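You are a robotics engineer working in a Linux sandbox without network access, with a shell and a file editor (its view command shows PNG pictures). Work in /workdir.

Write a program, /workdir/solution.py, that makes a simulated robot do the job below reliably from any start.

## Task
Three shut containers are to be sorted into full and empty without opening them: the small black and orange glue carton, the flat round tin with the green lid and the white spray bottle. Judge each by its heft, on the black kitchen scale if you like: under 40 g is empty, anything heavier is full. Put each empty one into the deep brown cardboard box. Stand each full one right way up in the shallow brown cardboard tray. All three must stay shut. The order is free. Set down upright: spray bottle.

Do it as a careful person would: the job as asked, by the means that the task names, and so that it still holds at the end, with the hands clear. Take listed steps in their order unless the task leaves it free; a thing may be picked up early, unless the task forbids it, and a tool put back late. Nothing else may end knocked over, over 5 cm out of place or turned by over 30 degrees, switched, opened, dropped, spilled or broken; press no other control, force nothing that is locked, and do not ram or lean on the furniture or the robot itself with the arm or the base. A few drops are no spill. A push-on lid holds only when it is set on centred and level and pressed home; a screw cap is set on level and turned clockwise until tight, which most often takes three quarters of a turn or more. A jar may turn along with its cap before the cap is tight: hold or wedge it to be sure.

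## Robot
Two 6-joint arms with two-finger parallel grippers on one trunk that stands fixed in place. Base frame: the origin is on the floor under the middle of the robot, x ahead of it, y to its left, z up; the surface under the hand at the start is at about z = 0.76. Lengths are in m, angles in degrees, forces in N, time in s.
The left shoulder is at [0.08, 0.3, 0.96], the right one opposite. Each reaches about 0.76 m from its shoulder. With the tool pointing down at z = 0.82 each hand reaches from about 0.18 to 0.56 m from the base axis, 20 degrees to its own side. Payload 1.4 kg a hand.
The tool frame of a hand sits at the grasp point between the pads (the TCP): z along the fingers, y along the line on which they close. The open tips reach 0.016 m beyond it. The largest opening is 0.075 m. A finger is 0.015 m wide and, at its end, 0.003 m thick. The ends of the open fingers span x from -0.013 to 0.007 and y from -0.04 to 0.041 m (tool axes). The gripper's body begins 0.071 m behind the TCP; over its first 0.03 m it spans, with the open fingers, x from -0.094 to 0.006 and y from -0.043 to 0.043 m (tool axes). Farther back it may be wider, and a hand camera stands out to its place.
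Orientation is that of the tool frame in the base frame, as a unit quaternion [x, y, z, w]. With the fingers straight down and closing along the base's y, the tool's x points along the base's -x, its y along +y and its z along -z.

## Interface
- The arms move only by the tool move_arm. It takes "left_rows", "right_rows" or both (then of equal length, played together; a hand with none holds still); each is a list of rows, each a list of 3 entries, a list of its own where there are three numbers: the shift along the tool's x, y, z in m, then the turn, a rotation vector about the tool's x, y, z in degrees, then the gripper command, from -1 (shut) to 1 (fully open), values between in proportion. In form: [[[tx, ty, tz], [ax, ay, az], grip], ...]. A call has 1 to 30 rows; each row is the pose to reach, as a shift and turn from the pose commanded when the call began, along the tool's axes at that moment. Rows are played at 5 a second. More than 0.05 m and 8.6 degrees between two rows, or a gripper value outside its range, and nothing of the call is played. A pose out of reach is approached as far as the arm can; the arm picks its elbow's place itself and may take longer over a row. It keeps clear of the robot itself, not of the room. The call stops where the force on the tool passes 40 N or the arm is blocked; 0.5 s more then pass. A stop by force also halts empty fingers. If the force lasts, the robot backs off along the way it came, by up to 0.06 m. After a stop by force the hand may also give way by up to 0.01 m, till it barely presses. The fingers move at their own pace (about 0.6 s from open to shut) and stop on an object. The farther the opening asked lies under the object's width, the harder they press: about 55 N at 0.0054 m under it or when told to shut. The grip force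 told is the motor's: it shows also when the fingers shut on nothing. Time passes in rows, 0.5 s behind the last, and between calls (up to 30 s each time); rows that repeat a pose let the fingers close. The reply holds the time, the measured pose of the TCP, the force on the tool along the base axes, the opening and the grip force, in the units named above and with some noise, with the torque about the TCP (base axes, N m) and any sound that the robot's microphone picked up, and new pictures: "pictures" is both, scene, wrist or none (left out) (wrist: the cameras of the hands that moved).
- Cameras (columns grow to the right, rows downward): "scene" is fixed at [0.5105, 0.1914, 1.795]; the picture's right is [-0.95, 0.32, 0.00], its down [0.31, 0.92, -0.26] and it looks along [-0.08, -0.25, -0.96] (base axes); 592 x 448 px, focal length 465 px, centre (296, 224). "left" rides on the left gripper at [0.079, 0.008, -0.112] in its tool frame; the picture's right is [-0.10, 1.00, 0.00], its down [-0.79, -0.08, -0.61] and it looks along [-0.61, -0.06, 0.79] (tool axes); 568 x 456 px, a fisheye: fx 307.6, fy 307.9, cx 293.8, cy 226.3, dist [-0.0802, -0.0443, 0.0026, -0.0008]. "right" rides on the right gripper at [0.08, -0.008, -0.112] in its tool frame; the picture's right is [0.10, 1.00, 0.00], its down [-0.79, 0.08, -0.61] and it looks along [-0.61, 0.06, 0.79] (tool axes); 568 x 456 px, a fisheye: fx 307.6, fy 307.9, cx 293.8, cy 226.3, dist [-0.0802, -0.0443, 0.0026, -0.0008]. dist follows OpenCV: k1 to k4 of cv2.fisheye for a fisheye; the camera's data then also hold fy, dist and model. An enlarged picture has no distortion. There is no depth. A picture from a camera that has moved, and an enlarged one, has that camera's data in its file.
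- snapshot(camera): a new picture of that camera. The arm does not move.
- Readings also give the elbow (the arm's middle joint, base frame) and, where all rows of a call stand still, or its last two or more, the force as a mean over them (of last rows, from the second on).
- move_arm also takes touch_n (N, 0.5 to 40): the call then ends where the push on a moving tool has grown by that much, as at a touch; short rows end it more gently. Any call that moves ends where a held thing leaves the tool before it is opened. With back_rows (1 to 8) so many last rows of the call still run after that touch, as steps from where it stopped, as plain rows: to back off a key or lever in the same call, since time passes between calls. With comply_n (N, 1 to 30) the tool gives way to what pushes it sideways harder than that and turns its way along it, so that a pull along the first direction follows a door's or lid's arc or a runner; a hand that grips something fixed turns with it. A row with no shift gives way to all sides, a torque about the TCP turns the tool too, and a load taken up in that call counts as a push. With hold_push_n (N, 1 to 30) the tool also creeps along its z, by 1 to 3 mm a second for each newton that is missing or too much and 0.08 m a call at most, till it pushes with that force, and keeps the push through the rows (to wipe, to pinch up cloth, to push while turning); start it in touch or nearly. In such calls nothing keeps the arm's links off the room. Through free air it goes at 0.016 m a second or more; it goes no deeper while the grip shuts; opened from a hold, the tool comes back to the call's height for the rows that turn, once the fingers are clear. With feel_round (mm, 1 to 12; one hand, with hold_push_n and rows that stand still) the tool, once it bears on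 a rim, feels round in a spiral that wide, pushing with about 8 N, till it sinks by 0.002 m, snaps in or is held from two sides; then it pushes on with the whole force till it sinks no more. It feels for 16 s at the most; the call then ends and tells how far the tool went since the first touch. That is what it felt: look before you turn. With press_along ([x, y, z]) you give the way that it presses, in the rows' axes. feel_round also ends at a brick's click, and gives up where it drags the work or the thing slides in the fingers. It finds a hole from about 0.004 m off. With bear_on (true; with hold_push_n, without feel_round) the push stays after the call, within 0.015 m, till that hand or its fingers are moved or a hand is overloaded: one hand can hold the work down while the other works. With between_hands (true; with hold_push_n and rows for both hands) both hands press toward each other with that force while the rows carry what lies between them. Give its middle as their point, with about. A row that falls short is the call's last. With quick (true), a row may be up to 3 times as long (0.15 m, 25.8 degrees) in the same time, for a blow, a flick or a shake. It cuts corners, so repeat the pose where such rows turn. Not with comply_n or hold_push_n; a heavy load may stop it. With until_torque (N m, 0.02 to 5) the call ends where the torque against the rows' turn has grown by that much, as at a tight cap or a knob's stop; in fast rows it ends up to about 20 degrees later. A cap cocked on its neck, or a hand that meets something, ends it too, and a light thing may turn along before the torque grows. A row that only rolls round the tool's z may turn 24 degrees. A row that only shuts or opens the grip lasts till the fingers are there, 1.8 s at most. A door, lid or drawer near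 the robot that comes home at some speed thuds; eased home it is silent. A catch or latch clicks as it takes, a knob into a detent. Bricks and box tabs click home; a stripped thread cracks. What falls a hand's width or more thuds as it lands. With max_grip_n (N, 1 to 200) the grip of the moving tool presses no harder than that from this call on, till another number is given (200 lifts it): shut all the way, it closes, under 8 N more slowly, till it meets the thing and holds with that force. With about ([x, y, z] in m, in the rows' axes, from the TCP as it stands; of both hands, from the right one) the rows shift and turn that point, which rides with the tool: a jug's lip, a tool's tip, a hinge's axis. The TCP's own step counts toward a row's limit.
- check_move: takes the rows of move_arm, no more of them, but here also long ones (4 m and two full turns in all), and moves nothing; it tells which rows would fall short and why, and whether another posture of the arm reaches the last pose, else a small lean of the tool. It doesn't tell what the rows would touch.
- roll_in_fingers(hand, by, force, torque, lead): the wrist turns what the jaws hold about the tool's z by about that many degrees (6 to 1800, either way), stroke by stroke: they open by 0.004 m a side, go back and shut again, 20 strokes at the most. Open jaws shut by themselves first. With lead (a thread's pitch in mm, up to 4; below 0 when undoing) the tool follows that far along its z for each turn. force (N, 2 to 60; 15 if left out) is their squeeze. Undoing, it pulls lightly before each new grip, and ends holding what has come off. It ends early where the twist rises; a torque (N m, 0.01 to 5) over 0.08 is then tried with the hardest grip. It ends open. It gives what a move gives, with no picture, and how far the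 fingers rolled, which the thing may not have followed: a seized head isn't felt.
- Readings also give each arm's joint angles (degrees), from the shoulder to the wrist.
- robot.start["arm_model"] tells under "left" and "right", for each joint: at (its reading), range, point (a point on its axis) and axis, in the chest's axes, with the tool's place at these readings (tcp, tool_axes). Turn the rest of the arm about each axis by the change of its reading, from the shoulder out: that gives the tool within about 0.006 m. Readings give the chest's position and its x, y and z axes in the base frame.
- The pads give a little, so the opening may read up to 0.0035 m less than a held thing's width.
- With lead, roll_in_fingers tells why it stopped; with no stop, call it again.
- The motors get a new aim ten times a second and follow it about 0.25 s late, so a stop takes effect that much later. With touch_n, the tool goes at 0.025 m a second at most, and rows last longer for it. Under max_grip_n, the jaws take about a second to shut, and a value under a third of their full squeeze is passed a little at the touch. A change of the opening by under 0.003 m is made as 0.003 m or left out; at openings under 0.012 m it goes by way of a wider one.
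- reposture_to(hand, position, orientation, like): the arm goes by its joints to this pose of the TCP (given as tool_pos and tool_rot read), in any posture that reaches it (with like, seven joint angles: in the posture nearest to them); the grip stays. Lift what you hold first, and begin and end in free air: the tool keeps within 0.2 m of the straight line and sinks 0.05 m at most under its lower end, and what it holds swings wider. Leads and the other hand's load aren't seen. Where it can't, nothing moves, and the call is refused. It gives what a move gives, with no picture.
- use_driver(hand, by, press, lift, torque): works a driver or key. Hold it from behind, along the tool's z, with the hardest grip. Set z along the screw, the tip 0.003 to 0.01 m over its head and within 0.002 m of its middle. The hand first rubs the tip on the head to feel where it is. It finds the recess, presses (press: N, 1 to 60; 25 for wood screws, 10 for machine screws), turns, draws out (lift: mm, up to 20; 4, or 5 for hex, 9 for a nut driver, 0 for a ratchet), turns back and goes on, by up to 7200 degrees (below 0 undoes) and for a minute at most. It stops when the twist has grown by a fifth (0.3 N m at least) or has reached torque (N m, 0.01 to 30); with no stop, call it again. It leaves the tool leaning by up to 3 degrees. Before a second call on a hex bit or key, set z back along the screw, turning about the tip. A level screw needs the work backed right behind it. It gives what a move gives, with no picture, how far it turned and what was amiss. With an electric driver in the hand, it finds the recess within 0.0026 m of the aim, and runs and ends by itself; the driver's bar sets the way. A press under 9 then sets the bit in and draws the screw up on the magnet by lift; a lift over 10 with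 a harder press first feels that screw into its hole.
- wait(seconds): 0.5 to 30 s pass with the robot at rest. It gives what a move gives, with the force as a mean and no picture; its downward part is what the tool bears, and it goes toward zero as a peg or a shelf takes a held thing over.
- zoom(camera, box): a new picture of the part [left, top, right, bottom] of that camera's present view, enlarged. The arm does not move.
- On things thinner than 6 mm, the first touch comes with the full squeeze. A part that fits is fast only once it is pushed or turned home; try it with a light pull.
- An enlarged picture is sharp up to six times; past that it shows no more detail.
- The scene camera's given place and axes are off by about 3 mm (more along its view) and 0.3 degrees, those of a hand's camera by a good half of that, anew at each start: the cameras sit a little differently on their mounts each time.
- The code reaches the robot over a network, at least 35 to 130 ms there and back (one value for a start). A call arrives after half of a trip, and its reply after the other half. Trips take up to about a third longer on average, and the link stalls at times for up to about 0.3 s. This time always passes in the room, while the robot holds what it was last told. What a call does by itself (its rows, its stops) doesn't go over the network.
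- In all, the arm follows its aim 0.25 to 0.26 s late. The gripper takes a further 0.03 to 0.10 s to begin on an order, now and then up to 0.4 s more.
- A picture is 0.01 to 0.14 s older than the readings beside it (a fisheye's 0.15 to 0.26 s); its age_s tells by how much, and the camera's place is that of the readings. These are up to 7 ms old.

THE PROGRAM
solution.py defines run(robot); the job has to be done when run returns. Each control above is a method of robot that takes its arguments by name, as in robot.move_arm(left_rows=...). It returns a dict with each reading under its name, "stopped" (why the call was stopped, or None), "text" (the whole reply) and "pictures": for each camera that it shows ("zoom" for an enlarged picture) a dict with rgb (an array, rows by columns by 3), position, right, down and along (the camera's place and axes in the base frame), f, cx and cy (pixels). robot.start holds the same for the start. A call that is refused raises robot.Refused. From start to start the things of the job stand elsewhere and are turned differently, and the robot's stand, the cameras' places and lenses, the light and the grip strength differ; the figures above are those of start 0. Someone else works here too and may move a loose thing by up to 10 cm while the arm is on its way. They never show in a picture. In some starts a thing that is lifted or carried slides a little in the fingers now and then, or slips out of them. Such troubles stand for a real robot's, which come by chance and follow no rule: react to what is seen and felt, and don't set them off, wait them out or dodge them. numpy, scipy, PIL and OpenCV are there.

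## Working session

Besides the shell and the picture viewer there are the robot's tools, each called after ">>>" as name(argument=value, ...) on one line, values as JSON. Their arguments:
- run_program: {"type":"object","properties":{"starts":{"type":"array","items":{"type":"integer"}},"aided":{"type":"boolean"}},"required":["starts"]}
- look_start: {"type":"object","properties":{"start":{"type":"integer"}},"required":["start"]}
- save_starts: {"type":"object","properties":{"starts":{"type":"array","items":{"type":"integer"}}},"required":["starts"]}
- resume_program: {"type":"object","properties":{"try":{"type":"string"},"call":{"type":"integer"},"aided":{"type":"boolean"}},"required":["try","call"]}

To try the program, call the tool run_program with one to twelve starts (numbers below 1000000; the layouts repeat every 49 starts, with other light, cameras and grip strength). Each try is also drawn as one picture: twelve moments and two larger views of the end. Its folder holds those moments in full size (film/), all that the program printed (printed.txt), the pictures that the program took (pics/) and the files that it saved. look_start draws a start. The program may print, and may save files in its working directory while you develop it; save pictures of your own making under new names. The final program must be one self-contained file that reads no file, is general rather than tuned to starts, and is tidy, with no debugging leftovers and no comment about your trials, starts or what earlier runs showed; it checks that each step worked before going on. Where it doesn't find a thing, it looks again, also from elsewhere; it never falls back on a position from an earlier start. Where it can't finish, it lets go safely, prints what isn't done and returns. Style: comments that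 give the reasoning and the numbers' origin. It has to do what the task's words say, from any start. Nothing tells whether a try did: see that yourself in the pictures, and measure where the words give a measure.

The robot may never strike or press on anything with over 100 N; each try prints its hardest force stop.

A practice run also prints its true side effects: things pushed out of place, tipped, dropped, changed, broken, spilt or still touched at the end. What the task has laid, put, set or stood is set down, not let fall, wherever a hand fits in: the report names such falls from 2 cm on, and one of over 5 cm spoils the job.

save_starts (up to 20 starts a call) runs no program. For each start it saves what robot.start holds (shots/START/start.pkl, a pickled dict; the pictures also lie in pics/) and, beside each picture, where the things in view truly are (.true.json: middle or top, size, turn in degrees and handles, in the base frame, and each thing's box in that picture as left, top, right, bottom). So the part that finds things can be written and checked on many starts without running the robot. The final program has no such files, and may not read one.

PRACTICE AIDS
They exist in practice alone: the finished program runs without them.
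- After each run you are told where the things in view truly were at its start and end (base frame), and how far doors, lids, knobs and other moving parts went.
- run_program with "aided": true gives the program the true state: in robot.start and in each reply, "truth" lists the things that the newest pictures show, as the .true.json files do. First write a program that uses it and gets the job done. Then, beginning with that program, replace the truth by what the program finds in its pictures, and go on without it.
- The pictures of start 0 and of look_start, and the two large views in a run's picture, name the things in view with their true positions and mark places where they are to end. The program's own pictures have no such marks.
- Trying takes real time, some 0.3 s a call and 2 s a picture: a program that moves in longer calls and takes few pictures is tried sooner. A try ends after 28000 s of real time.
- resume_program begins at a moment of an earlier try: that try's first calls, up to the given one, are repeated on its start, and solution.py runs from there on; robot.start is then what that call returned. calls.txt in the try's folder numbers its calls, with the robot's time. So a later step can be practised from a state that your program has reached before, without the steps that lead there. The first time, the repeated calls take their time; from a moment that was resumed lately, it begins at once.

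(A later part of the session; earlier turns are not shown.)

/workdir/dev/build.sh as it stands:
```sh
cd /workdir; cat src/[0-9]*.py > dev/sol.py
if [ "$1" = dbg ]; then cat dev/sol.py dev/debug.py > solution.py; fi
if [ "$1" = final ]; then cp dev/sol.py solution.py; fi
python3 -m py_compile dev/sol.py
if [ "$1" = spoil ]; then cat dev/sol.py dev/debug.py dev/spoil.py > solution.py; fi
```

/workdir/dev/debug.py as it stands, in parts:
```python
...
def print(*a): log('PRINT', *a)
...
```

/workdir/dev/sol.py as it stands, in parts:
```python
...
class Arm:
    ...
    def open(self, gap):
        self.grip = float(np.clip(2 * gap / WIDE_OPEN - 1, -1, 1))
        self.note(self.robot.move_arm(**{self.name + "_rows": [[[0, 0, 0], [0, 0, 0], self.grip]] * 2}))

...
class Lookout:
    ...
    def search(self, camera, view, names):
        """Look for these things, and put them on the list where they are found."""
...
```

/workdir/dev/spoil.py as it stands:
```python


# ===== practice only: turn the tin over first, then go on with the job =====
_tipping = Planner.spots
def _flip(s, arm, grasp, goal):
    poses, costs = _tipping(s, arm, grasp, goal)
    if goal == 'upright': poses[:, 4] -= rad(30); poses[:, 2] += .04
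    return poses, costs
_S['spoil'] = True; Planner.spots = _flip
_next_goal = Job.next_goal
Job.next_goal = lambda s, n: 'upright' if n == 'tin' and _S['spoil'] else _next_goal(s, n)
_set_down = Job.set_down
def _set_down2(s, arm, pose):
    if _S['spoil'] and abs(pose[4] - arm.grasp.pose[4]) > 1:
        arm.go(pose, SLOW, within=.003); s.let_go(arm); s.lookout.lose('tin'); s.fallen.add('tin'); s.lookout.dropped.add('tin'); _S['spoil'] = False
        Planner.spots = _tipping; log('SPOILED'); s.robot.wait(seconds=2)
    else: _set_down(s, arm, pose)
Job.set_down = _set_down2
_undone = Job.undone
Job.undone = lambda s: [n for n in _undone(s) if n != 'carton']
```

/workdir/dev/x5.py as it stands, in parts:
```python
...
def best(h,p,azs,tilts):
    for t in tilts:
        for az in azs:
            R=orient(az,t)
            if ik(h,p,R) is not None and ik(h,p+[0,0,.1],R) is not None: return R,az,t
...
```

>>> run_program(starts=[132,133,134,135,136,137,138,139,140,141,142,143])

```text
start 132: the program ran to its end; ended at 486 s after 249 calls; force stops 0; side effects: none; picture: runs/037_start132/film.png
truly, at the start (base frame, m): glue box middle [0.368, -0.038, 0.773], turned 96.0 degrees; packing box middle [0.538, -0.244, 0.802], turned 103.0 degrees; needle tin middle [0.55, -0.05, 0.768], turned 90.0 degrees; carton lid top [0.461, 0.326, 0.764], turned 21.0 degrees; spray bottle middle [0.624, 0.05, 0.895], turned -170.0 degrees; kitchen scale middle [0.48, -0.47, 0.769], turned -90.0 degrees; glue box flap middle [0.374, -0.088, 0.777], turned to 90.0 degrees (shut 90.0, open 0.0); kitchen scale tare button middle [0.394, -0.525, 0.779], slid to -0.0 (shut 0.0, open 0.002); slotted base middle [0.67, -0.31, 0.763], turned 94.0 degrees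; tin lid middle [0.55, -0.05, 0.774], turned 90.0 degrees; engraved panel middle [0.708, -0.473, 0.761], turned 96.0 degrees; box lid middle [0.461, 0.326, 0.772], turned 21.0 degrees; napkin holder middle [0.715, -0.075, 0.797], turned 93.0 degrees; spray bottle trigger middle [0.661, 0.057, 0.985], turned to -0.0 degrees (shut 0.0, open 20.0); plain panel middle [0.698, -0.597, 0.761], turned 85.0 degrees
truly, at the end (base frame, m): glue box middle [0.528, -0.209, 0.777], turned -77.0 degrees; packing box middle [0.538, -0.244, 0.802], turned 103.0 degrees; spray bottle middle [0.502, 0.332, 0.899], turned -130.0 degrees
truly, parts that move: glue box flap turns from 90 (shut) to 0 (open) degrees: 90 at the start, 90 to 90 on the way, 90 at the end; kitchen scale tare button slides from 0 (shut) to 2 (open) mm: -0 at the start, -0 to -0 on the way, -0 at the end; spray bottle trigger turns from 0 (shut) to 20 (open) degrees: -0 at the start, -0 to -0 on the way, -0 at the end
The carton weighs 6 g.
Trying again: the carton isn't where it was.
The tin weighs 57 g.
The bottle weighs about 676 g.
All three are sorted.

start 133: the program ran to its end; ended at 316 s after 184 calls; force stops 0; side effects: none; picture: runs/037_start133/film.png
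truly, at the start (base frame, m): glue box middle [0.356, -0.018, 0.773], turned 69.0 degrees; packing box middle [0.384, -0.244, 0.802], turned -88.0 degrees; needle tin middle [0.55, -0.1, 0.768], turned 90.0 degrees; carton lid top [0.457, 0.247, 0.764], turned 63.0 degrees; spray bottle middle [0.513, 0.024, 0.895], turned 45.0 degrees; box lid middle [0.457, 0.247, 0.772], turned 63.0 degrees; kitchen scale middle [0.48, -0.52, 0.769], turned -90.0 degrees; glue box flap middle [0.338, -0.066, 0.777], turned to 90.0 degrees (shut 90.0, open 0.0); tin lid middle [0.55, -0.1, 0.774], turned 90.0 degrees; mixing cup middle [0.65, 0.25, 0.781], turned 90.0 degrees; kitchen scale tare button middle [0.394, -0.575, 0.779], slid to -0.0 (shut 0.0, open 0.002); slotted base middle [0.67, -0.36, 0.763], turned 94.0 degrees; spray bottle trigger middle [0.487, -0.001, 0.985], turned to -0.0 degrees (shut 0.0, open 20.0); glue cap middle [0.72, 0.306, 0.771], turned -144.0 degrees; napkin holder middle [0.715, -0.125, 0.797], turned 93.0 degrees; napkin holder middle [0.715, 0.125, 0.797], turned 88.0 degrees
truly, at the end (base frame, m): glue box middle [0.356, -0.018, 0.773], turned 69.0 degrees; packing box middle [0.384, -0.244, 0.802], turned -88.0 degrees; carton lid top [0.458, 0.247, 0.764], turned 63.0 degrees; spray bottle middle [0.48, 0.286, 0.899], turned 32.0 degrees
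truly, parts that move: glue box flap turns from 90 (shut) to 0 (open) degrees: 90 at the start, 90 to 90 on the way, 90 at the end; kitchen scale tare button slides from 0 (shut) to 2 (open) mm: -0 at the start, -0 to -0 on the way, -0 at the end; spray bottle trigger turns from 0 (shut) to 20 (open) degrees: -0 at the start, -0 to -0 on the way, -0 at the end
Trying again: the tin has slipped out.
The tin weighs 57 g.
The bottle weighs about 776 g.
Not done: the carton.

start 134: the program ran to its end; ended at 427 s after 250 calls; force stops 0; side effects: none; picture: runs/037_start134/film.png
truly, at the start (base frame, m): glue box middle [0.376, 0.057, 0.773], turned -153.0 degrees; packing box middle [0.464, -0.249, 0.802], turned -39.0 degrees; needle tin middle [0.55, -0.05, 0.768], turned 90.0 degrees; carton lid top [0.428, 0.271, 0.764], turned -128.0 degrees; spray bottle middle [0.63, 0.062, 0.895], turned 177.0 degrees; box lid middle [0.428, 0.271, 0.772], turned -128.0 degrees; kitchen scale middle [0.48, -0.47, 0.769], turned -90.0 degrees; glue box flap middle [0.421, 0.08, 0.777], turned to 90.0 degrees (shut 90.0, open 0.0); kitchen scale tare button middle [0.394, -0.525, 0.779], slid to -0.0 (shut 0.0, open 0.002); mixing cup middle [0.65, 0.3, 0.781], turned 90.0 degrees; slotted base middle [0.67, -0.31, 0.763], turned 94.0 degrees; tin lid middle [0.55, -0.05, 0.774], turned 90.0 degrees; glue cap middle [0.72, 0.356, 0.771], turned -144.0 degrees; napkin holder middle [0.715, 0.175, 0.797], turned 88.0 degrees; spray bottle trigger middle [0.667, 0.06, 0.985], turned to -0.0 degrees (shut 0.0, open 20.0); engraved panel middle [0.708, -0.473, 0.761], turned 96.0 degrees
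truly, at the end (base frame, m): glue box middle [0.55, -0.465, 0.791], turned 121.0 degrees; packing box middle [0.464, -0.249, 0.802], turned -39.0 degrees; needle tin middle [0.381, 0.217, 0.771], turned 144.0 degrees; carton lid top [0.428, 0.271, 0.764], turned -129.0 degrees; spray bottle middle [0.465, 0.313, 0.899], turned -160.0 degrees
truly, parts that move: glue box flap turns from 90 (shut) to 0 (open) degrees: 90 at the start, 90 to 90 on the way, 90 at the end; kitchen scale tare button slides from 0 (shut) to 2 (open) mm: -0 at the start, -0 to -0 on the way, -0 at the end; spray bottle trigger turns from 0 (shut) to 20 (open) degrees: -0 at the start, -0 to -0 on the way, -0 at the end
The carton weighs 6 g.
Trying again: the carton isn't where it was.
Trying again: the tin has met something on its way down.
The tin weighs 62 g.
Trying again: the tin has slipped out.
The bottle weighs about 759 g.
Not done: the carton.

start 135: the program ran to its end; ended at 469 s after 251 calls; force stops 0; side effects: none; picture: runs/037_start135/film.png
truly, at the start (base frame, m): glue box middle [0.523, -0.009, 0.773], turned 83.0 degrees; packing box middle [0.495, -0.267, 0.802], turned 11.0 degrees; needle tin middle [0.6, -0.05, 0.768], turned 90.0 degrees; carton lid top [0.442, 0.297, 0.764], turned -106.0 degrees; spray bottle middle [0.674, 0.094, 0.895], turned -85.0 degrees; box lid middle [0.442, 0.297, 0.772], turned -106.0 degrees; kitchen scale middle [0.53, -0.47, 0.769], turned -90.0 degrees; kitchen scale tare button middle [0.444, -0.525, 0.779], slid to -0.0 (shut 0.0, open 0.002); glue box flap middle [0.517, -0.059, 0.777], turned to 90.0 degrees (shut 90.0, open 0.0); mixing cup middle [0.7, 0.3, 0.781], turned 90.0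 degrees; tin lid middle [0.6, -0.05, 0.774], turned 90.0 degrees; spray bottle trigger middle [0.671, 0.131, 0.985], turned to -0.0 degrees (shut 0.0, open 20.0); slotted base middle [0.72, -0.31, 0.763], turned 94.0 degrees; glue cap middle [0.77, 0.356, 0.771], turned -144.0 degrees; napkin holder middle [0.765, 0.175, 0.797], turned 88.0 degrees; engraved panel middle [0.758, -0.473, 0.761], turned 96.0 degrees
truly, at the end (base frame, m): glue box middle [0.491, -0.267, 0.777], turned 11.0 degrees; packing box middle [0.495, -0.267, 0.802], turned 11.0 degrees; carton lid top [0.442, 0.297, 0.764], turned -106.0 degrees; spray bottle middle [0.452, 0.341, 0.899], turned 44.0 degrees; spray bottle trigger middle [0.426, 0.316, 0.989], turned to -0.0 degrees (shut 0.0, open 20.0)
truly, parts that move: kitchen scale tare button slides from 0 (shut) to 2 (open) mm: -0 at the start, -0 to -0 on the way, -0 at the end; glue box flap turns from 90 (shut) to 0 (open) degrees: 90 at the start, 90 to 90 on the way, 90 at the end; spray bottle trigger turns from 0 (shut) to 20 (open) degrees: -0 at the start, -0 to -0 on the way, -0 at the end
The carton weighs 6 g.
Trying again: the carton isn't where it was.
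Trying again: the tin has slipped out.
The tin weighs 57 g.
The bottle weighs about 853 g.
All three are sorted.

start 136: the program ran to its end; ended at 691 s after 377 calls; force stops 0; side effects: none; picture: runs/037_start136/film.png
truly, at the start (base frame, m): glue box middle [0.379, -0.002, 0.773], turned -144.0 degrees; packing box middle [0.533, -0.22, 0.802], turned -178.0 degrees; needle tin middle [0.55, -0.1, 0.768], turned 90.0 degrees; carton lid top [0.481, 0.247, 0.764], turned 105.0 degrees; spray bottle middle [0.614, 0.024, 0.895], turned 48.0 degrees; box lid middle [0.481, 0.247, 0.772], turned 105.0 degrees; kitchen scale middle [0.48, -0.52, 0.769], turned -90.0 degrees; tin lid middle [0.55, -0.1, 0.774], turned 90.0 degrees; mixing cup middle [0.65, 0.25, 0.781], turned 90.0 degrees; glue box flap middle [0.419, 0.028, 0.777], turned to 90.0 degrees (shut 90.0, open 0.0); kitchen scale tare button middle [0.394, -0.575, 0.779], slid to -0.0 (shut 0.0, open 0.002); slotted base middle [0.67, -0.36, 0.763], turned 94.0 degrees; glue cap middle [0.72, 0.306, 0.771], turned -144.0 degrees; spray bottle trigger middle [0.59, -0.003, 0.985], turned to -0.0 degrees (shut 0.0, open 20.0); napkin holder middle [0.715, 0.125, 0.797], turned 88.0 degrees; napkin holder middle [0.715, -0.125, 0.797], turned 93.0 degrees
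truly, at the end (base frame, m): glue box middle [0.492, -0.245, 0.777], turned -178.0 degrees; packing box middle [0.48, -0.243, 0.802], turned -178.0 degrees; needle tin middle [0.495, 0.2, 0.771], turned 146.0 degrees; carton lid top [0.482, 0.247, 0.764], turned 105.0 degrees; spray bottle middle [0.466, 0.287, 0.899], turned -31.0 degrees
truly, parts that move: glue box flap turns from 90 (shut) to 0 (open) degrees: 90 at the start, 90 to 90 on the way, 90 at the end; kitchen scale tare button slides from 0 (shut) to 2 (open) mm: -0 at the start, -0 to -0 on the way, -0 at the end; spray bottle trigger turns from 0 (shut) to 20 (open) degrees: -0 at the start, -0 to -0 on the way, -0 at the end
The carton weighs 6 g.
Trying again: the tin has slipped out.
The tin weighs 57 g.
Trying again: the tin has slipped out.
The bottle weighs about 787 g.
All three are sorted.

start 137: the program ran to its end; ended at 394 s after 218 calls; force stops 0; side effects: none; picture: runs/037_start137/film.png
truly, at the start (base frame, m): glue box middle [0.359, -0.023, 0.773], turned 69.0 degrees; packing box middle [0.467, -0.277, 0.802], turned -13.0 degrees; needle tin middle [0.55, -0.05, 0.768], turned 90.0 degrees; carton lid top [0.439, 0.259, 0.764], turned 29.0 degrees; spray bottle middle [0.622, 0.048, 0.895], turned 27.0 degrees; kitchen scale middle [0.48, -0.47, 0.769], turned -90.0 degrees; kitchen scale tare button middle [0.394, -0.525, 0.779], slid to -0.0 (shut 0.0, open 0.002); glue box flap middle [0.342, -0.071, 0.777], turned to 90.0 degrees (shut 90.0, open 0.0); slotted base middle [0.67, -0.31, 0.763], turned 94.0 degrees; tin lid middle [0.55, -0.05, 0.774], turned 90.0 degrees; box lid middle [0.439, 0.259, 0.772], turned 29.0 degrees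; engraved panel middle [0.708, -0.473, 0.761], turned 96.0 degrees; spray bottle trigger middle [0.589, 0.031, 0.985], turned to -0.0 degrees (shut 0.0, open 20.0); napkin holder middle [0.715, -0.075, 0.797], turned 93.0 degrees; plain panel middle [0.698, -0.597, 0.761], turned 85.0 degrees
truly, at the end (base frame, m): glue box middle [0.462, -0.276, 0.777], turned -13.0 degrees; packing box middle [0.467, -0.277, 0.802], turned -13.0 degrees; carton lid top [0.439, 0.259, 0.764], turned 29.0 degrees; spray bottle middle [0.484, 0.276, 0.899], turned -1.0 degrees
truly, parts that move: kitchen scale tare button slides from 0 (shut) to 2 (open) mm: -0 at the start, -0 to -0 on the way, -0 at the end; glue box flap turns from 90 (shut) to 0 (open) degrees: 90 at the start, 90 to 90 on the way, 90 at the end; spray bottle trigger turns from 0 (shut) to 20 (open) degrees: -0 at the start, -0 to -0 on the way, -0 at the end
The carton weighs 6 g.
The tin weighs 57 g.
The bottle weighs about 887 g.
All three are sorted.

start 138: the program ran to its end; ended at 397 s after 219 calls; force stops 0; side effects: none; picture: runs/037_start138/film.png
truly, at the start (base frame, m): glue box middle [0.454, -0.09, 0.773], turned -22.0 degrees; packing box middle [0.49, -0.263, 0.802], turned -8.0 degrees; carton lid top [0.525, 0.191, 0.764], turned 98.0 degrees; spray bottle middle [0.532, 0.008, 0.895], turned -169.0 degrees; box lid middle [0.525, 0.191, 0.772], turned 98.0 degrees; glue box flap middle [0.407, -0.071, 0.777], turned to 90.0 degrees (shut 90.0, open 0.0); kitchen scale middle [0.53, -0.52, 0.769], turned -90.0 degrees; kitchen scale tare button middle [0.444, -0.575, 0.779], slid to -0.0 (shut 0.0, open 0.002); tin lid middle [0.6, -0.1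, 0.774], turned 90.0 degrees; mixing cup middle [0.7, 0.25, 0.781], turned 90.0 degrees; spray bottle trigger middle [0.568, 0.015, 0.985], turned to -0.0 degrees (shut 0.0, open 20.0); slotted base middle [0.72, -0.36, 0.763], turned 94.0 degrees; glue cap middle [0.77, 0.306, 0.771], turned -144.0 degrees; napkin holder middle [0.765, -0.125, 0.797], turned 93.0 degrees; napkin holder middle [0.765, 0.125, 0.797], turned 88.0 degrees; glue tube middle [0.807, 0.325, 0.766], turned -144.0 degrees
truly, at the end (base frame, m): glue box middle [0.455, -0.262, 0.777], turned -8.0 degrees; packing box middle [0.49, -0.268, 0.802], turned -8.0 degrees; carton lid top [0.525, 0.191, 0.764], turned 98.0 degrees; spray bottle middle [0.516, 0.24, 0.899], turned 142.0 degrees
truly, parts that move: glue box flap turns from 90 (shut) to 0 (open) degrees: 90 at the start, 90 to 90 on the way, 90 at the end; kitchen scale tare button slides from 0 (shut) to 2 (open) mm: -0 at the start, -0 to -0 on the way, -0 at the end; spray bottle trigger turns from 0 (shut) to 20 (open) degrees: -0 at the start, -0 to -0 on the way, -0 at the end
The carton weighs 6 g.
The tin weighs 57 g.
The bottle weighs about 867 g.
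All three are sorted.

start 139: the program ran to its end; ended at 422 s after 227 calls; force stops 0; side effects: none; picture: runs/037_start139/film.png
truly, at the start (base frame, m): glue box middle [0.405, 0.008, 0.773], turned 106.0 degrees; packing box middle [0.388, -0.23, 0.802], turned 77.0 degrees; needle tin middle [0.55, -0.1, 0.768], turned 90.0 degrees; carton lid top [0.424, 0.283, 0.764], turned 97.0 degrees; spray bottle middle [0.577, 0.112, 0.895], turned -117.0 degrees; box lid middle [0.424, 0.283, 0.772], turned 97.0 degrees; kitchen scale middle [0.48, -0.52, 0.769], turned -90.0 degrees; spray bottle trigger middle [0.594, 0.145, 0.985], turned to -0.0 degrees (shut 0.0, open 20.0); tin lid middle [0.55, -0.1, 0.774], turned 90.0 degrees; mixing cup middle [0.65, 0.25, 0.781], turned 90.0 degrees; glue box flap middle [0.419, -0.04, 0.777], turned to 90.0 degrees (shut 90.0, open 0.0); kitchen scale tare button middle [0.394, -0.575, 0.779], slid to -0.0 (shut 0.0, open 0.002); slotted base middle [0.67, -0.36, 0.763], turned 94.0 degrees; glue cap middle [0.72, 0.306, 0.771], turned -144.0 degrees; napkin holder middle [0.715, -0.125, 0.797], turned 93.0 degrees; napkin holder middle [0.715, 0.125, 0.797], turned 88.0 degrees
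truly, at the end (base frame, m): glue box middle [0.389, -0.224, 0.777], turned -102.0 degrees; packing box middle [0.388, -0.23, 0.802], turned 77.0 degrees; needle tin middle [0.431, 0.21, 0.771], turned 157.0 degrees; carton lid top [0.424, 0.283, 0.764], turned 97.0 degrees; spray bottle middle [0.424, 0.341, 0.899], turned -113.0 degrees
truly, parts that move: spray bottle trigger turns from 0 (shut) to 20 (open) degrees: -0 at the start, -0 to -0 on the way, -0 at the end; glue box flap turns from 90 (shut) to 0 (open) degrees: 90 at the start, 90 to 90 on the way, 90 at the end; kitchen scale tare button slides from 0 (shut) to 2 (open) mm: -0 at the start, -0 to -0 on the way, -0 at the end
The carton weighs 6 g.
Trying again: the carton isn't where it was.
The tin weighs 57 g.
The bottle weighs about 811 g.
All three are sorted.

start 140: the program ran to its end; ended at 505 s after 259 calls; force stops 0; side effects: none; picture: runs/037_start140/film.png
truly, at the start (base frame, m): glue box middle [0.369, -0.03, 0.773], turned -153.0 degrees; packing box middle [0.481, -0.24, 0.802], turned 139.0 degrees; carton lid top [0.44, 0.288, 0.764], turned 118.0 degrees; spray bottle middle [0.498, 0.069, 0.895], turned 73.0 degrees; kitchen scale middle [0.48, -0.47, 0.769], turned -90.0 degrees; kitchen scale tare button middle [0.394, -0.525, 0.779], slid to -0.0 (shut 0.0, open 0.002); spray bottle trigger middle [0.488, 0.034, 0.985], turned to -0.0 degrees (shut 0.0, open 20.0); slotted base middle [0.67, -0.31, 0.763], turned 94.0 degrees; glue box flap middle [0.414, -0.007, 0.777], turned to 90.0 degrees (shut 90.0, open 0.0); tin lid middle [0.55, -0.05, 0.774], turned 90.0 degrees; box lid middle [0.44, 0.288, 0.772], turned 118.0 degrees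; engraved panel middle [0.708, -0.473, 0.761], turned 96.0 degrees; napkin holder middle [0.715, -0.075, 0.797], turned 93.0 degrees; plain panel middle [0.698, -0.597, 0.761], turned 85.0 degrees
truly, at the end (base frame, m): glue box middle [0.484, -0.245, 0.777], turned 139.0 degrees; packing box middle [0.481, -0.24, 0.802], turned 139.0 degrees; needle tin middle [0.471, 0.227, 0.771], turned -122.0 degrees; carton lid top [0.44, 0.288, 0.764], turned 118.0 degrees; spray bottle middle [0.417, 0.335, 0.899], turned 148.0 degrees; spray bottle trigger middle [0.448, 0.316, 0.989], turned to -0.0 degrees (shut 0.0, open 20.0)
truly, parts that move: kitchen scale tare button slides from 0 (shut) to 2 (open) mm: -0 at the start, -0 to -0 on the way, -0 at the end; spray bottle trigger turns from 0 (shut) to 20 (open) degrees: -0 at the start, -0 to -0 on the way, -0 at the end; glue box flap turns from 90 (shut) to 0 (open) degrees: 90 at the start, 90 to 90 on the way, 90 at the end
Trying again: the carton isn't where it was.
The bottle weighs about 858 g.
The carton weighs 5 g.
The tin weighs 57 g.
All three are sorted.

start 141: the program ran to its end; ended at 406 s after 222 calls; force stops 0; side effects: none; picture: runs/037_start141/film.png
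truly, at the start (base frame, m): glue box middle [0.364, -0.149, 0.773], turned 103.0 degrees; packing box middle [0.48, -0.27, 0.802], turned 90.0 degrees; needle tin middle [0.55, -0.1, 0.768], turned 90.0 degrees; carton lid top [0.438, 0.239, 0.764], turned 17.0 degrees; spray bottle middle [0.55, 0.044, 0.895], turned 5.0 degrees; box lid middle [0.438, 0.239, 0.772], turned 17.0 degrees; glue box flap middle [0.376, -0.198, 0.777], turned to 90.0 degrees (shut 90.0, open 0.0); kitchen scale middle [0.48, -0.52, 0.769], turned -90.0 degrees; tin lid middle [0.55, -0.1, 0.774], turned 90.0 degrees; mixing cup middle [0.65, 0.25, 0.781], turned 90.0 degrees; kitchen scale tare button middle [0.394, -0.575, 0.779], slid to -0.0 (shut 0.0, open 0.002); spray bottle trigger middle [0.513, 0.041, 0.985], turned to -0.0 degrees (shut 0.0, open 20.0); slotted base middle [0.67, -0.36, 0.763], turned 94.0 degrees; glue cap middle [0.72, 0.306, 0.771], turned -144.0 degrees; napkin holder middle [0.715, 0.125, 0.797], turned 88.0 degrees; napkin holder middle [0.715, -0.125, 0.797], turned 93.0 degrees
truly, at the end (base frame, m): glue box middle [0.534, -0.321, 0.777], turned 91.0 degrees; packing box middle [0.536, -0.303, 0.802], turned 91.0 degrees; carton lid top [0.438, 0.239, 0.764], turned 17.0 degrees; spray bottle middle [0.487, 0.254, 0.899], turned -15.0 degrees
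truly, parts that move: glue box flap turns from 90 (shut) to 0 (open) degrees: 90 at the start, 90 to 90 on the way, 90 at the end; kitchen scale tare button slides from 0 (shut) to 2 (open) mm: -0 at the start, -0 to -0 on the way, -0 at the end; spray bottle trigger turns from 0 (shut) to 20 (open) degrees: -0 at the start, -0 to -0 on the way, -0 at the end
The carton weighs 6 g.
The tin weighs 57 g.
The bottle weighs about 792 g.
All three are sorted.

start 142: the program ran to its end; ended at 390 s after 224 calls; force stops 0; side effects: none; picture: runs/037_start142/film.png
truly, at the start (base frame, m): glue box middle [0.352, -0.007, 0.773], turned -131.0 degrees; packing box middle [0.445, -0.214, 0.802], turned 176.0 degrees; needle tin middle [0.5, -0.05, 0.768], turned 90.0 degrees; carton lid top [0.438, 0.287, 0.764], turned 78.0 degrees; spray bottle middle [0.542, 0.071, 0.895], turned -174.0 degrees; box lid middle [0.438, 0.287, 0.772], turned 78.0 degrees; kitchen scale middle [0.43, -0.47, 0.769], turned -90.0 degrees; mixing cup middle [0.6, 0.3, 0.781], turned 90.0 degrees; slotted base middle [0.62, -0.31, 0.763], turned 94.0 degrees; kitchen scale tare button middle [0.344, -0.525, 0.779], slid to -0.0 (shut 0.0, open 0.002); glue box flap middle [0.385, 0.031, 0.777], turned to 90.0 degrees (shut 90.0, open 0.0); tin lid middle [0.5, -0.05, 0.774], turned 90.0 degrees; glue cap middle [0.67, 0.356, 0.771], turned -144.0 degrees; spray bottle trigger middle [0.579, 0.075, 0.985], turned to -0.0 degrees (shut 0.0, open 20.0); napkin holder middle [0.665, 0.175, 0.797], turned 88.0 degrees; engraved panel middle [0.658, -0.473, 0.761], turned 96.0 degrees
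truly, at the end (base frame, m): glue box middle [0.45, -0.216, 0.777], turned 176.0 degrees; packing box middle [0.445, -0.214, 0.802], turned 176.0 degrees; carton lid top [0.439, 0.287, 0.764], turned 78.0 degrees; spray bottle middle [0.446, 0.33, 0.899], turned -147.0 degrees
truly, parts that move: kitchen scale tare button slides from 0 (shut) to 2 (open) mm: -0 at the start, -0 to -0 on the way, -0 at the end; glue box flap turns from 90 (shut) to 0 (open) degrees: 90 at the start, 90 to 90 on the way, 90 at the end; spray bottle trigger turns from 0 (shut) to 20 (open) degrees: -0 at the start, -0 to -0 on the way, -0 at the end
The carton weighs 6 g.
The tin weighs 57 g.
The bottle weighs about 791 g.
All three are sorted.

start 143: the program ran to its end; ended at 474 s after 261 calls; force stops 0; side effects: none; picture: runs/037_start143/film.png
truly, at the start (base frame, m): glue box middle [0.384, -0.013, 0.773], turned 166.0 degrees; packing box middle [0.511, -0.312, 0.802], turned 165.0 degrees; needle tin middle [0.55, -0.1, 0.768], turned 90.0 degrees; carton lid top [0.412, 0.185, 0.764], turned 70.0 degrees; spray bottle middle [0.6, 0.022, 0.895], turned -151.0 degrees; box lid middle [0.412, 0.185, 0.772], turned 70.0 degrees; kitchen scale middle [0.48, -0.52, 0.769], turned -90.0 degrees; tin lid middle [0.55, -0.1, 0.774], turned 90.0 degrees; mixing cup middle [0.65, 0.25, 0.781], turned 90.0 degrees; kitchen scale tare button middle [0.394, -0.575, 0.779], slid to -0.0 (shut 0.0, open 0.002); glue box flap middle [0.433, -0.025, 0.777], turned to 90.0 degrees (shut 90.0, open 0.0); slotted base middle [0.67, -0.36, 0.763], turned 94.0 degrees; glue cap middle [0.72, 0.306, 0.771], turned -144.0 degrees; spray bottle trigger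 middle [0.632, 0.04, 0.985], turned to -0.0 degrees (shut 0.0, open 20.0); napkin holder middle [0.715, 0.125, 0.797], turned 88.0 degrees; napkin holder middle [0.715, -0.125, 0.797], turned 93.0 degrees
truly, at the end (base frame, m): glue box middle [0.513, -0.316, 0.777], turned 165.0 degrees; packing box middle [0.511, -0.312, 0.802], turned 165.0 degrees; needle tin middle [0.387, 0.12, 0.771], turned 144.0 degrees; carton lid top [0.412, 0.186, 0.764], turned 69.0 degrees; spray bottle middle [0.425, 0.224, 0.899], turned -124.0 degrees
truly, parts that move: kitchen scale tare button slides from 0 (shut) to 2 (open) mm: -0 at the start, -0 to -0 on the way, -0 at the end; glue box flap turns from 90 (shut) to 0 (open) degrees: 90 at the start, 90 to 90 on the way, 90 at the end; spray bottle trigger turns from 0 (shut) to 20 (open) degrees: -0 at the start, -0 to -0 on the way, -0 at the end
The carton weighs 5 g.
The tin weighs 57 g.
The bottle weighs about 375 g.
Trying again: the bottle has slipped out.
All three are sorted.
```

```bash
cd /workdir; ls runs/037_start133/pics | grep png | tr '\n' ' '; echo; ls runs/037_start134/pics | grep png | tr '\n' ' '
```

```text
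000_left.png 000_right.png 000_scene.png 011_scene.png 012_zoom.png 013_zoom.png 014_zoom.png 015_zoom.png 016_zoom.png 017_zoom.png 018_zoom.png 019_zoom.png 020_zoom.png 021_zoom.png 023_zoom.png 024_zoom.png 025_zoom.png 026_zoom.png 027_zoom.png 030_left.png 033_left.png 036_left.png 042_right.png 045_right.png 048_right.png 052_scene.png 056_right.png 060_right.png 074_scene.png 075_zoom.png 079_right.png 082_right.png 090_scene.png 091_right.png 099_right.png 102_right.png 103_zoom.png 104_zoom.png 105_right.png 108_scene.png 110_right.png 114_right.png 122_scene.png 123_zoom.png 124_zoom.png 125_right.png 127_scene.png 128_right.png 138_right.png 143_scene.png 146_left.png 150_left.png 188_scene.png 208_left.png 212_scene.png 213_zoom.png 
000_left.png 000_right.png 000_scene.png 011_scene.png 012_zoom.png 013_zoom.png 014_zoom.png 015_zoom.png 016_zoom.png 017_zoom.png 018_zoom.png 019_zoom.png 020_zoom.png 022_zoom.png 023_zoom.png 024_zoom.png 025_zoom.png 026_zoom.png 029_left.png 032_left.png 035_left.png 040_right.png 043_right.png 046_right.png 050_scene.png 053_right.png 056_right.png 063_right.png 066_right.png 077_scene.png 078_right.png 086_right.png 089_right.png 090_zoom.png 091_zoom.png 092_right.png 097_scene.png 099_right.png 103_scene.png 104_zoom.png 108_right.png 111_right.png 119_scene.png 120_zoom.png 121_zoom.png 122_right.png 124_scene.png 125_right.png 133_scene.png 134_right.png 144_right.png 146_right.png 147_zoom.png 148_zoom.png 149_right.png 153_scene.png 155_right.png 158_right.png 171_scene.png 173_right.png 178_right.png 181_right.png 189_scene.png 190_right.png 192_scene.png 193_zoom.png 194_zoom.png 195_right.png 204_right.png 209_scene.png 210_zoom.png 212_left.png 215_left.png 259_scene.png 260_zoom.png 279_left.png 284_scene.png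 285_zoom.png 
```

View /workdir/runs/037_start133/film.png

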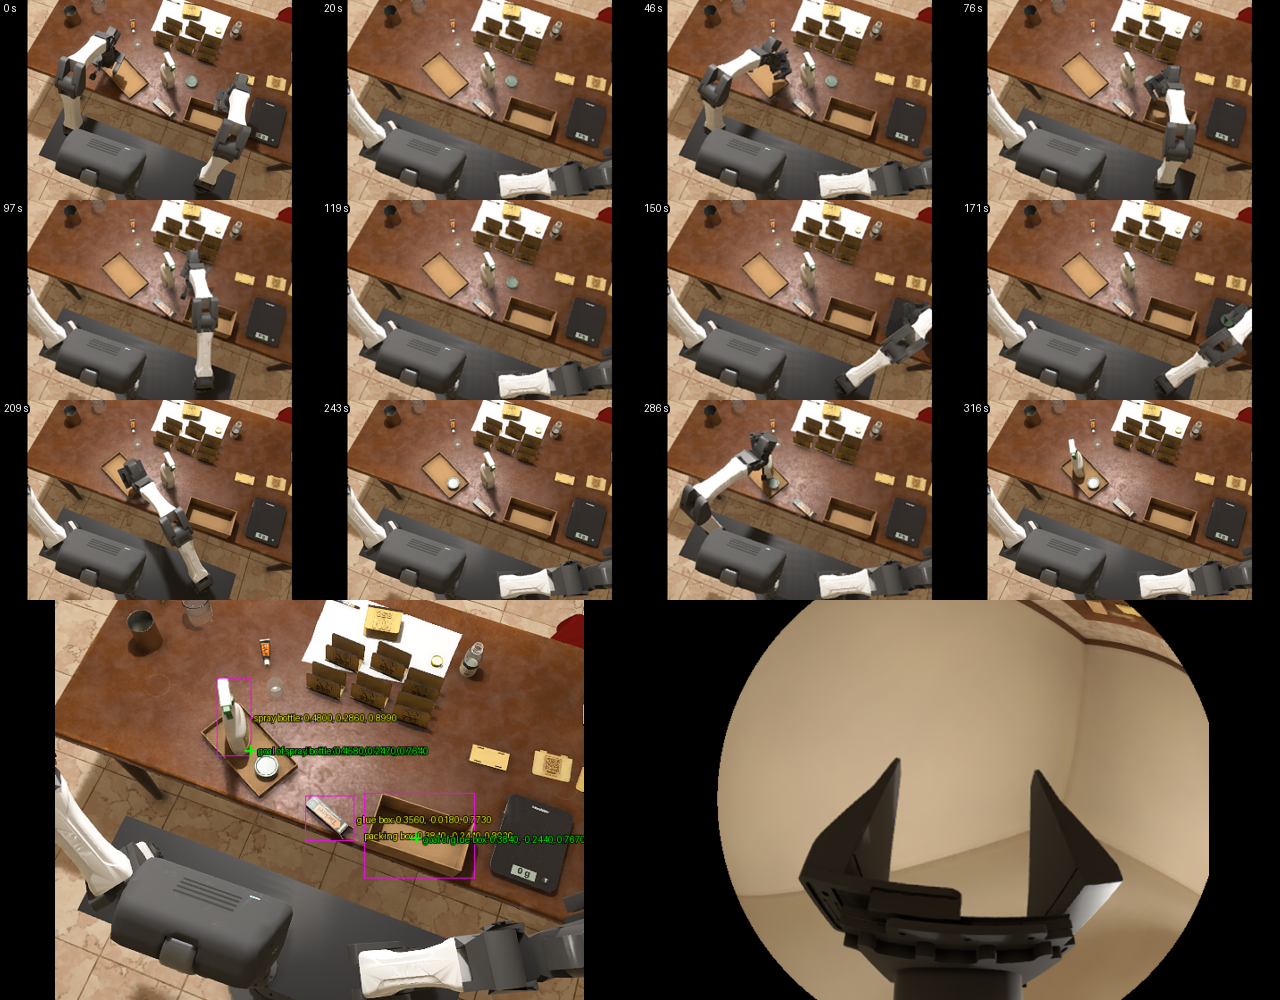

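View /workdir/runs/037_start134/film.png

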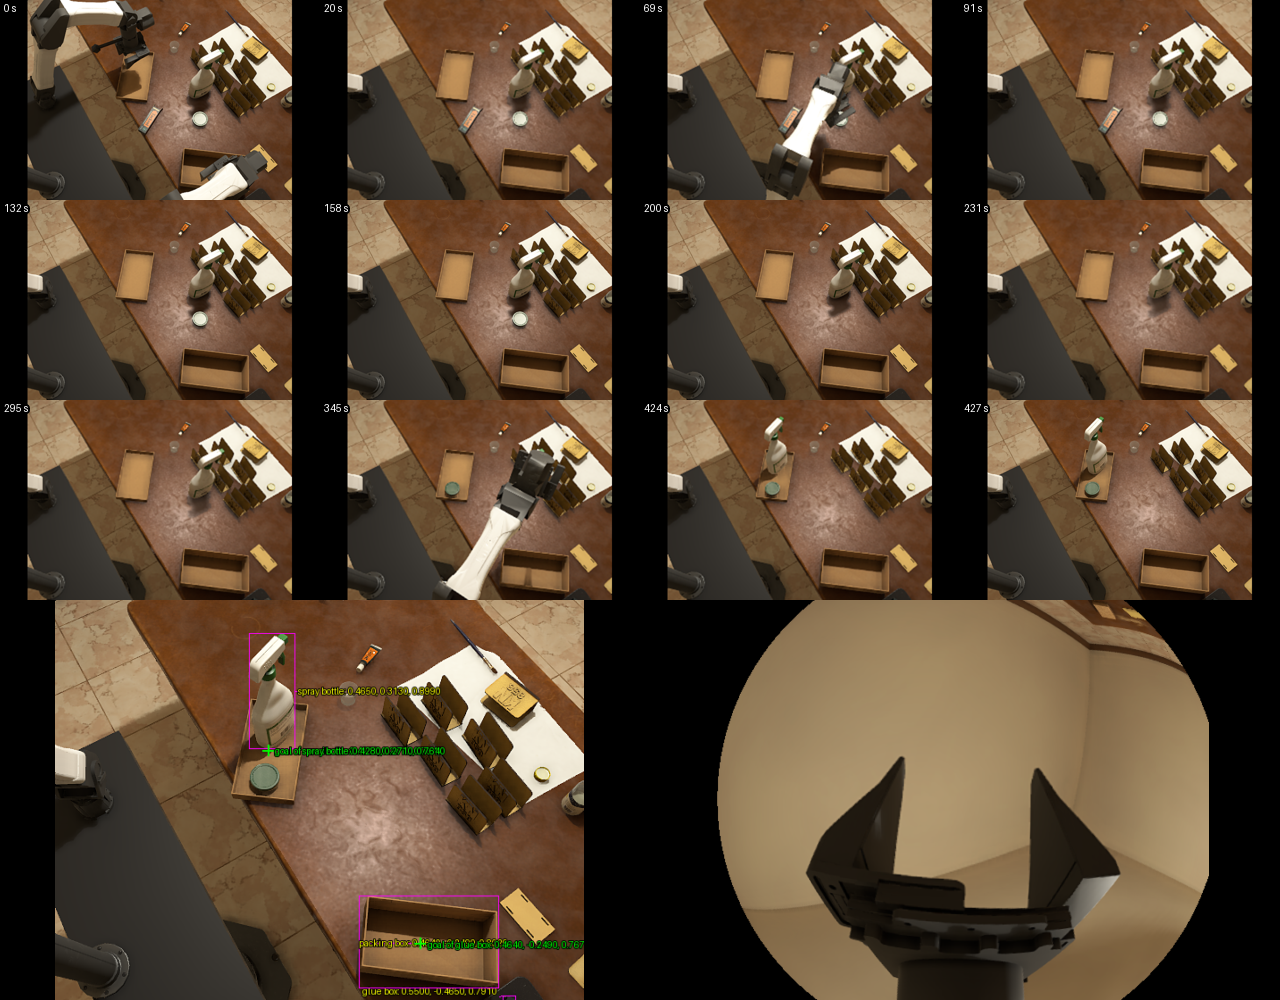

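```bash
cd /workdir; sh dev/build.sh dbg
```

```text
(no output)
```

>>> run_program(starts=[133,134])

```text
start 133: the program ran to its end; ended at 273 s after 168 calls; force stops 0; side effects: none; picture: runs/038_start133/film.png
truly, at the start (base frame, m): glue box middle [0.356, -0.018, 0.773], turned 69.0 degrees; packing box middle [0.384, -0.244, 0.802], turned -88.0 degrees; needle tin middle [0.55, -0.1, 0.768], turned 90.0 degrees; carton lid top [0.457, 0.247, 0.764], turned 63.0 degrees; spray bottle middle [0.513, 0.024, 0.895], turned 45.0 degrees; box lid middle [0.457, 0.247, 0.772], turned 63.0 degrees; kitchen scale middle [0.48, -0.52, 0.769], turned -90.0 degrees; glue box flap middle [0.338, -0.066, 0.777], turned to 90.0 degrees (shut 90.0, open 0.0); tin lid middle [0.55, -0.1, 0.774], turned 90.0 degrees; mixing cup middle [0.65, 0.25, 0.781], turned 90.0 degrees; kitchen scale tare button middle [0.394, -0.575, 0.779], slid to -0.0 (shut 0.0, open 0.002); slotted base middle [0.67, -0.36, 0.763], turned 94.0 degrees; spray bottle trigger middle [0.487, -0.001, 0.985], turned to -0.0 degrees (shut 0.0, open 20.0); glue cap middle [0.72, 0.306, 0.771], turned -144.0 degrees; napkin holder middle [0.715, -0.125, 0.797], turned 93.0 degrees; napkin holder middle [0.715, 0.125, 0.797], turned 88.0 degrees
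truly, at the end (base frame, m): glue box middle [0.356, -0.018, 0.773], turned 69.0 degrees; packing box middle [0.384, -0.244, 0.802], turned -88.0 degrees; carton lid top [0.458, 0.247, 0.764], turned 63.0 degrees; spray bottle middle [0.478, 0.286, 0.899], turned 32.0 degrees
truly, parts that move: glue box flap turns from 90 (shut) to 0 (open) degrees: 90 at the start, 90 to 90 on the way, 90 at the end; kitchen scale tare button slides from 0 (shut) to 2 (open) mm: -0 at the start, -0 to -0 on the way, -0 at the end; spray bottle trigger turns from 0 (shut) to 20 (open) degrees: -0 at the start, -0 to -0 on the way, -0 at the end
calls 168 time 272.4 cpu 48

start 134: the program ran to its end; ended at 381 s after 221 calls; force stops 0; side effects: none; picture: runs/038_start134/film.png
truly, at the start (base frame, m): glue box middle [0.376, 0.057, 0.773], turned -153.0 degrees; packing box middle [0.464, -0.249, 0.802], turned -39.0 degrees; needle tin middle [0.55, -0.05, 0.768], turned 90.0 degrees; carton lid top [0.428, 0.271, 0.764], turned -128.0 degrees; spray bottle middle [0.63, 0.062, 0.895], turned 177.0 degrees; box lid middle [0.428, 0.271, 0.772], turned -128.0 degrees; kitchen scale middle [0.48, -0.47, 0.769], turned -90.0 degrees; glue box flap middle [0.421, 0.08, 0.777], turned to 90.0 degrees (shut 90.0, open 0.0); kitchen scale tare button middle [0.394, -0.525, 0.779], slid to -0.0 (shut 0.0, open 0.002); mixing cup middle [0.65, 0.3, 0.781], turned 90.0 degrees; slotted base middle [0.67, -0.31, 0.763], turned 94.0 degrees; tin lid middle [0.55, -0.05, 0.774], turned 90.0 degrees; glue cap middle [0.72, 0.356, 0.771], turned -144.0 degrees; napkin holder middle [0.715, 0.175, 0.797], turned 88.0 degrees; spray bottle trigger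 middle [0.667, 0.06, 0.985], turned to -0.0 degrees (shut 0.0, open 20.0); engraved panel middle [0.708, -0.473, 0.761], turned 96.0 degrees
truly, at the end (base frame, m): glue box middle [0.466, -0.253, 0.777], turned 141.0 degrees; packing box middle [0.464, -0.249, 0.802], turned -39.0 degrees; needle tin middle [0.381, 0.218, 0.771], turned 126.0 degrees; carton lid top [0.427, 0.272, 0.764], turned -129.0 degrees; spray bottle middle [0.461, 0.317, 0.899], turned -159.0 degrees
truly, parts that move: glue box flap turns from 90 (shut) to 0 (open) degrees: 90 at the start, 90 to 90 on the way, 90 at the end; kitchen scale tare button slides from 0 (shut) to 2 (open) mm: -0 at the start, -0 to -0 on the way, -0 at the end; spray bottle trigger turns from 0 (shut) to 20 (open) degrees: -0 at the start, -0 to -0 on the way, -0 at the end
calls 221 time 380.4 cpu 64
```

```bash
cd /workdir; for s in 133 134; do echo == $s; grep -n "carton" runs/038_start$s/log.txt | grep -v "look \|survey" | cut -c1-200; grep survey runs/038_start$s/log.txt | cut -c1-150 | sed -n '1,2p;$p'; done
```

```text
== 133
7:[ 23  14.9 c  6]    sightings scene carton [(1.71, [451.0, -311.0]), (1.37, [612.0, 46.0]), (1.38, [352.0, -28.0])]
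14:[ 24  14.9 c  6]       carton[ 451.2 -311.3  760. ]@92
142:[168 272.4 c 48] PRINT Not done: the carton.
[ 24  14.9 c  6] survey box:0.90/0.92 tray:0.70/1.00 scale:0.83/0.99 bottle:0.86/1.00 carton:0.91/0.34 tin:1.00/1.00
[ 41  79.5 c 27] survey box:0.91/0.92 tray:0.71/1.00 scale:0.83/1.00 bottle:0.86/1.00 carton:0.93/0.34 tin:1.00/1.00
[168 272.4 c 47] survey box:0.91/0.92 tray:0.86/0.91 scale:0.83/1.00 bottle:0.87/1.00 carton:0.93/0.34 tin:0.83/1.00
== 134
7:[ 21  14.8 c  6]    sightings scene carton [(1.89, [373.0, 47.0]), (1.42, [773.0, 158.0])]
13:[ 23  14.8 c  6]       carton[373.5  47.  760. ]@-153
26:[ 44  88.8 c 30] TAKE right carton [371.2  45.9 786.   26.9  10. ] gap 0.075 cost 0.2 care 1 bottle skew -180
37:[ 57 121.5 c 33]       carton[ 479.6 -479.   872.4]@135
50:[ 70 138.6 c 39] PRINT The carton weighs 5 g.
52:[ 74 147.4 c 39]       carton[ 479.8 -480.5  778. ]@135
54:[ 74 147.4 c 40] TAKE right carton [ 478.  -478.7  804.   -45.1   10. ] gap 0.075 cost 0.2 care 1 bottle skew -180
65:[ 85 173.1 c 43]       carton[ 464.2 -256.   870. ]@141
76:[ 97 197.2 c 46]       carton[ 462.7 -253.4  764. ]@141
[ 23  14.8 c  6] survey box:0.93/1.00 tray:0.87/1.00 bottle:0.86/1.00 carton:0.86/1.00 tin:0.88/1.00
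[ 40  74.0 c 26] survey box:0.93/1.00 tray:0.87/1.00 bottle:0.85/1.00 carton:0.86/1.00 tin:0.84/1.00
[221 380.4 c 64] survey box:0.88/1.00 tray:0.84/0.88 bottle:0.76/1.00 carton:0.77/1.00 tin:0.69/0.88 scale:1.00/0.14
```

```bash
cd /workdir; cat > dev/c1.py <<'EOF'
import glob,re,collections,numpy as np
multi=collections.Counter(); tot=collections.Counter(); best=collections.defaultdict(list)
for d in sorted(glob.glob('runs/03[4568]_*')):
    L=open(d+'/log.txt').read().split('\n'); first=set(); n=0; b=collections.defaultdict(float)
    for l in L:
        m=re.search(r'sightings scene (\w+) (.*)',l)
        if m and m.group(1) not in first:
            first.add(m.group(1)); c=eval(m.group(2)); tot[m.group(1)]+=1
            if len(c)>1 and m.group(1) in('carton','tin','bottle','scale'): multi[m.group(1)]+=1; print(d[5:],m.group(1),[(a,int(p[0]),int(p[1])) for a,p in c])
        if 'TAKE' in l or 'LOOKAROUND' in l: break
        if re.search(r'\] look (left|right)',l):
            for k,s,sh in re.findall(r'(\w+):(\d\.\d\d)/(\d\.\d\d)',l):
                if float(sh)>0.4: b[k]=max(b[k],float(s))
    for k in 'box tray scale bottle carton tin'.split(): best[k].append(b[k])
print(multi,tot)
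for k,v in best.items(): print(k,np.sort(v)[:14].round(2))
EOF
python3 dev/c1.py
```

```text
034_start104 carton [(1.92, 366, -50), (1.69, 562, -265)]
034_start107 carton [(1.98, 453, -12), (1.5, 442, -15)]
034_start108 carton [(1.96, 442, -40), (1.37, 805, -169)]
035_start116 carton [(1.94, 368, -52), (1.45, 529, -288), (1.36, 702, 16)]
035_start119 bottle [(1.78, 604, 120), (1.41, 616, 130)]
036_start121 carton [(1.96, 424, -57), (1.34, 788, 24), (1.53, 696, 16)]
036_start122 carton [(1.98, 453, 8), (1.37, 651, 126)]
036_start124 carton [(1.9, 504, 64), (1.47, 494, 65), (1.53, 753, -43)]
036_start126 scale [(1.67, 481, -522), (1.46, 481, -514)]
036_start127 carton [(1.93, 465, -3), (1.46, 788, -38)]
036_start128 carton [(1.94, 438, 15), (1.47, 707, 35)]
036_start128 tin [(2.0, 552, -56), (1.28, 708, 9)]
036_start129 carton [(1.99, 452, -14), (1.57, 795, 7)]
038_start133 carton [(1.71, 451, -311), (1.37, 612, 46), (1.38, 352, -28)]
038_start134 carton [(1.89, 373, 47), (1.42, 773, 158)]
038_start134 tin [(1.94, 552, -57), (1.51, 725, 147)]
Counter({'carton': 12, 'tin': 2, 'bottle': 1, 'scale': 1}) Counter({'box': 38, 'tray': 38, 'scale': 38, 'bottle': 38, 'carton': 38, 'tin': 38})
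box [0.78 0.82 0.85 0.87 0.87 0.88 0.9  0.9  0.9  0.91 0.91 0.92 0.92 0.92]
tray [0.   0.68 0.76 0.76 0.77 0.78 0.79 0.8  0.81 0.82 0.82 0.82 0.83 0.84]
scale [0.   0.   0.   0.   0.   0.   0.66 0.68 0.81 0.82 0.87 0.87 0.89 0.89]
bottle [0.   0.   0.   0.   0.   0.   0.   0.   0.   0.   0.   0.   0.57 0.62]
carton [0.5  0.74 0.76 0.77 0.79 0.79 0.81 0.84 0.84 0.85 0.85 0.85 0.86 0.86]
tin [0.   0.64 0.65 0.65 0.66 0.7  0.73 0.73 0.73 0.74 0.75 0.76 0.77 0.78]
```

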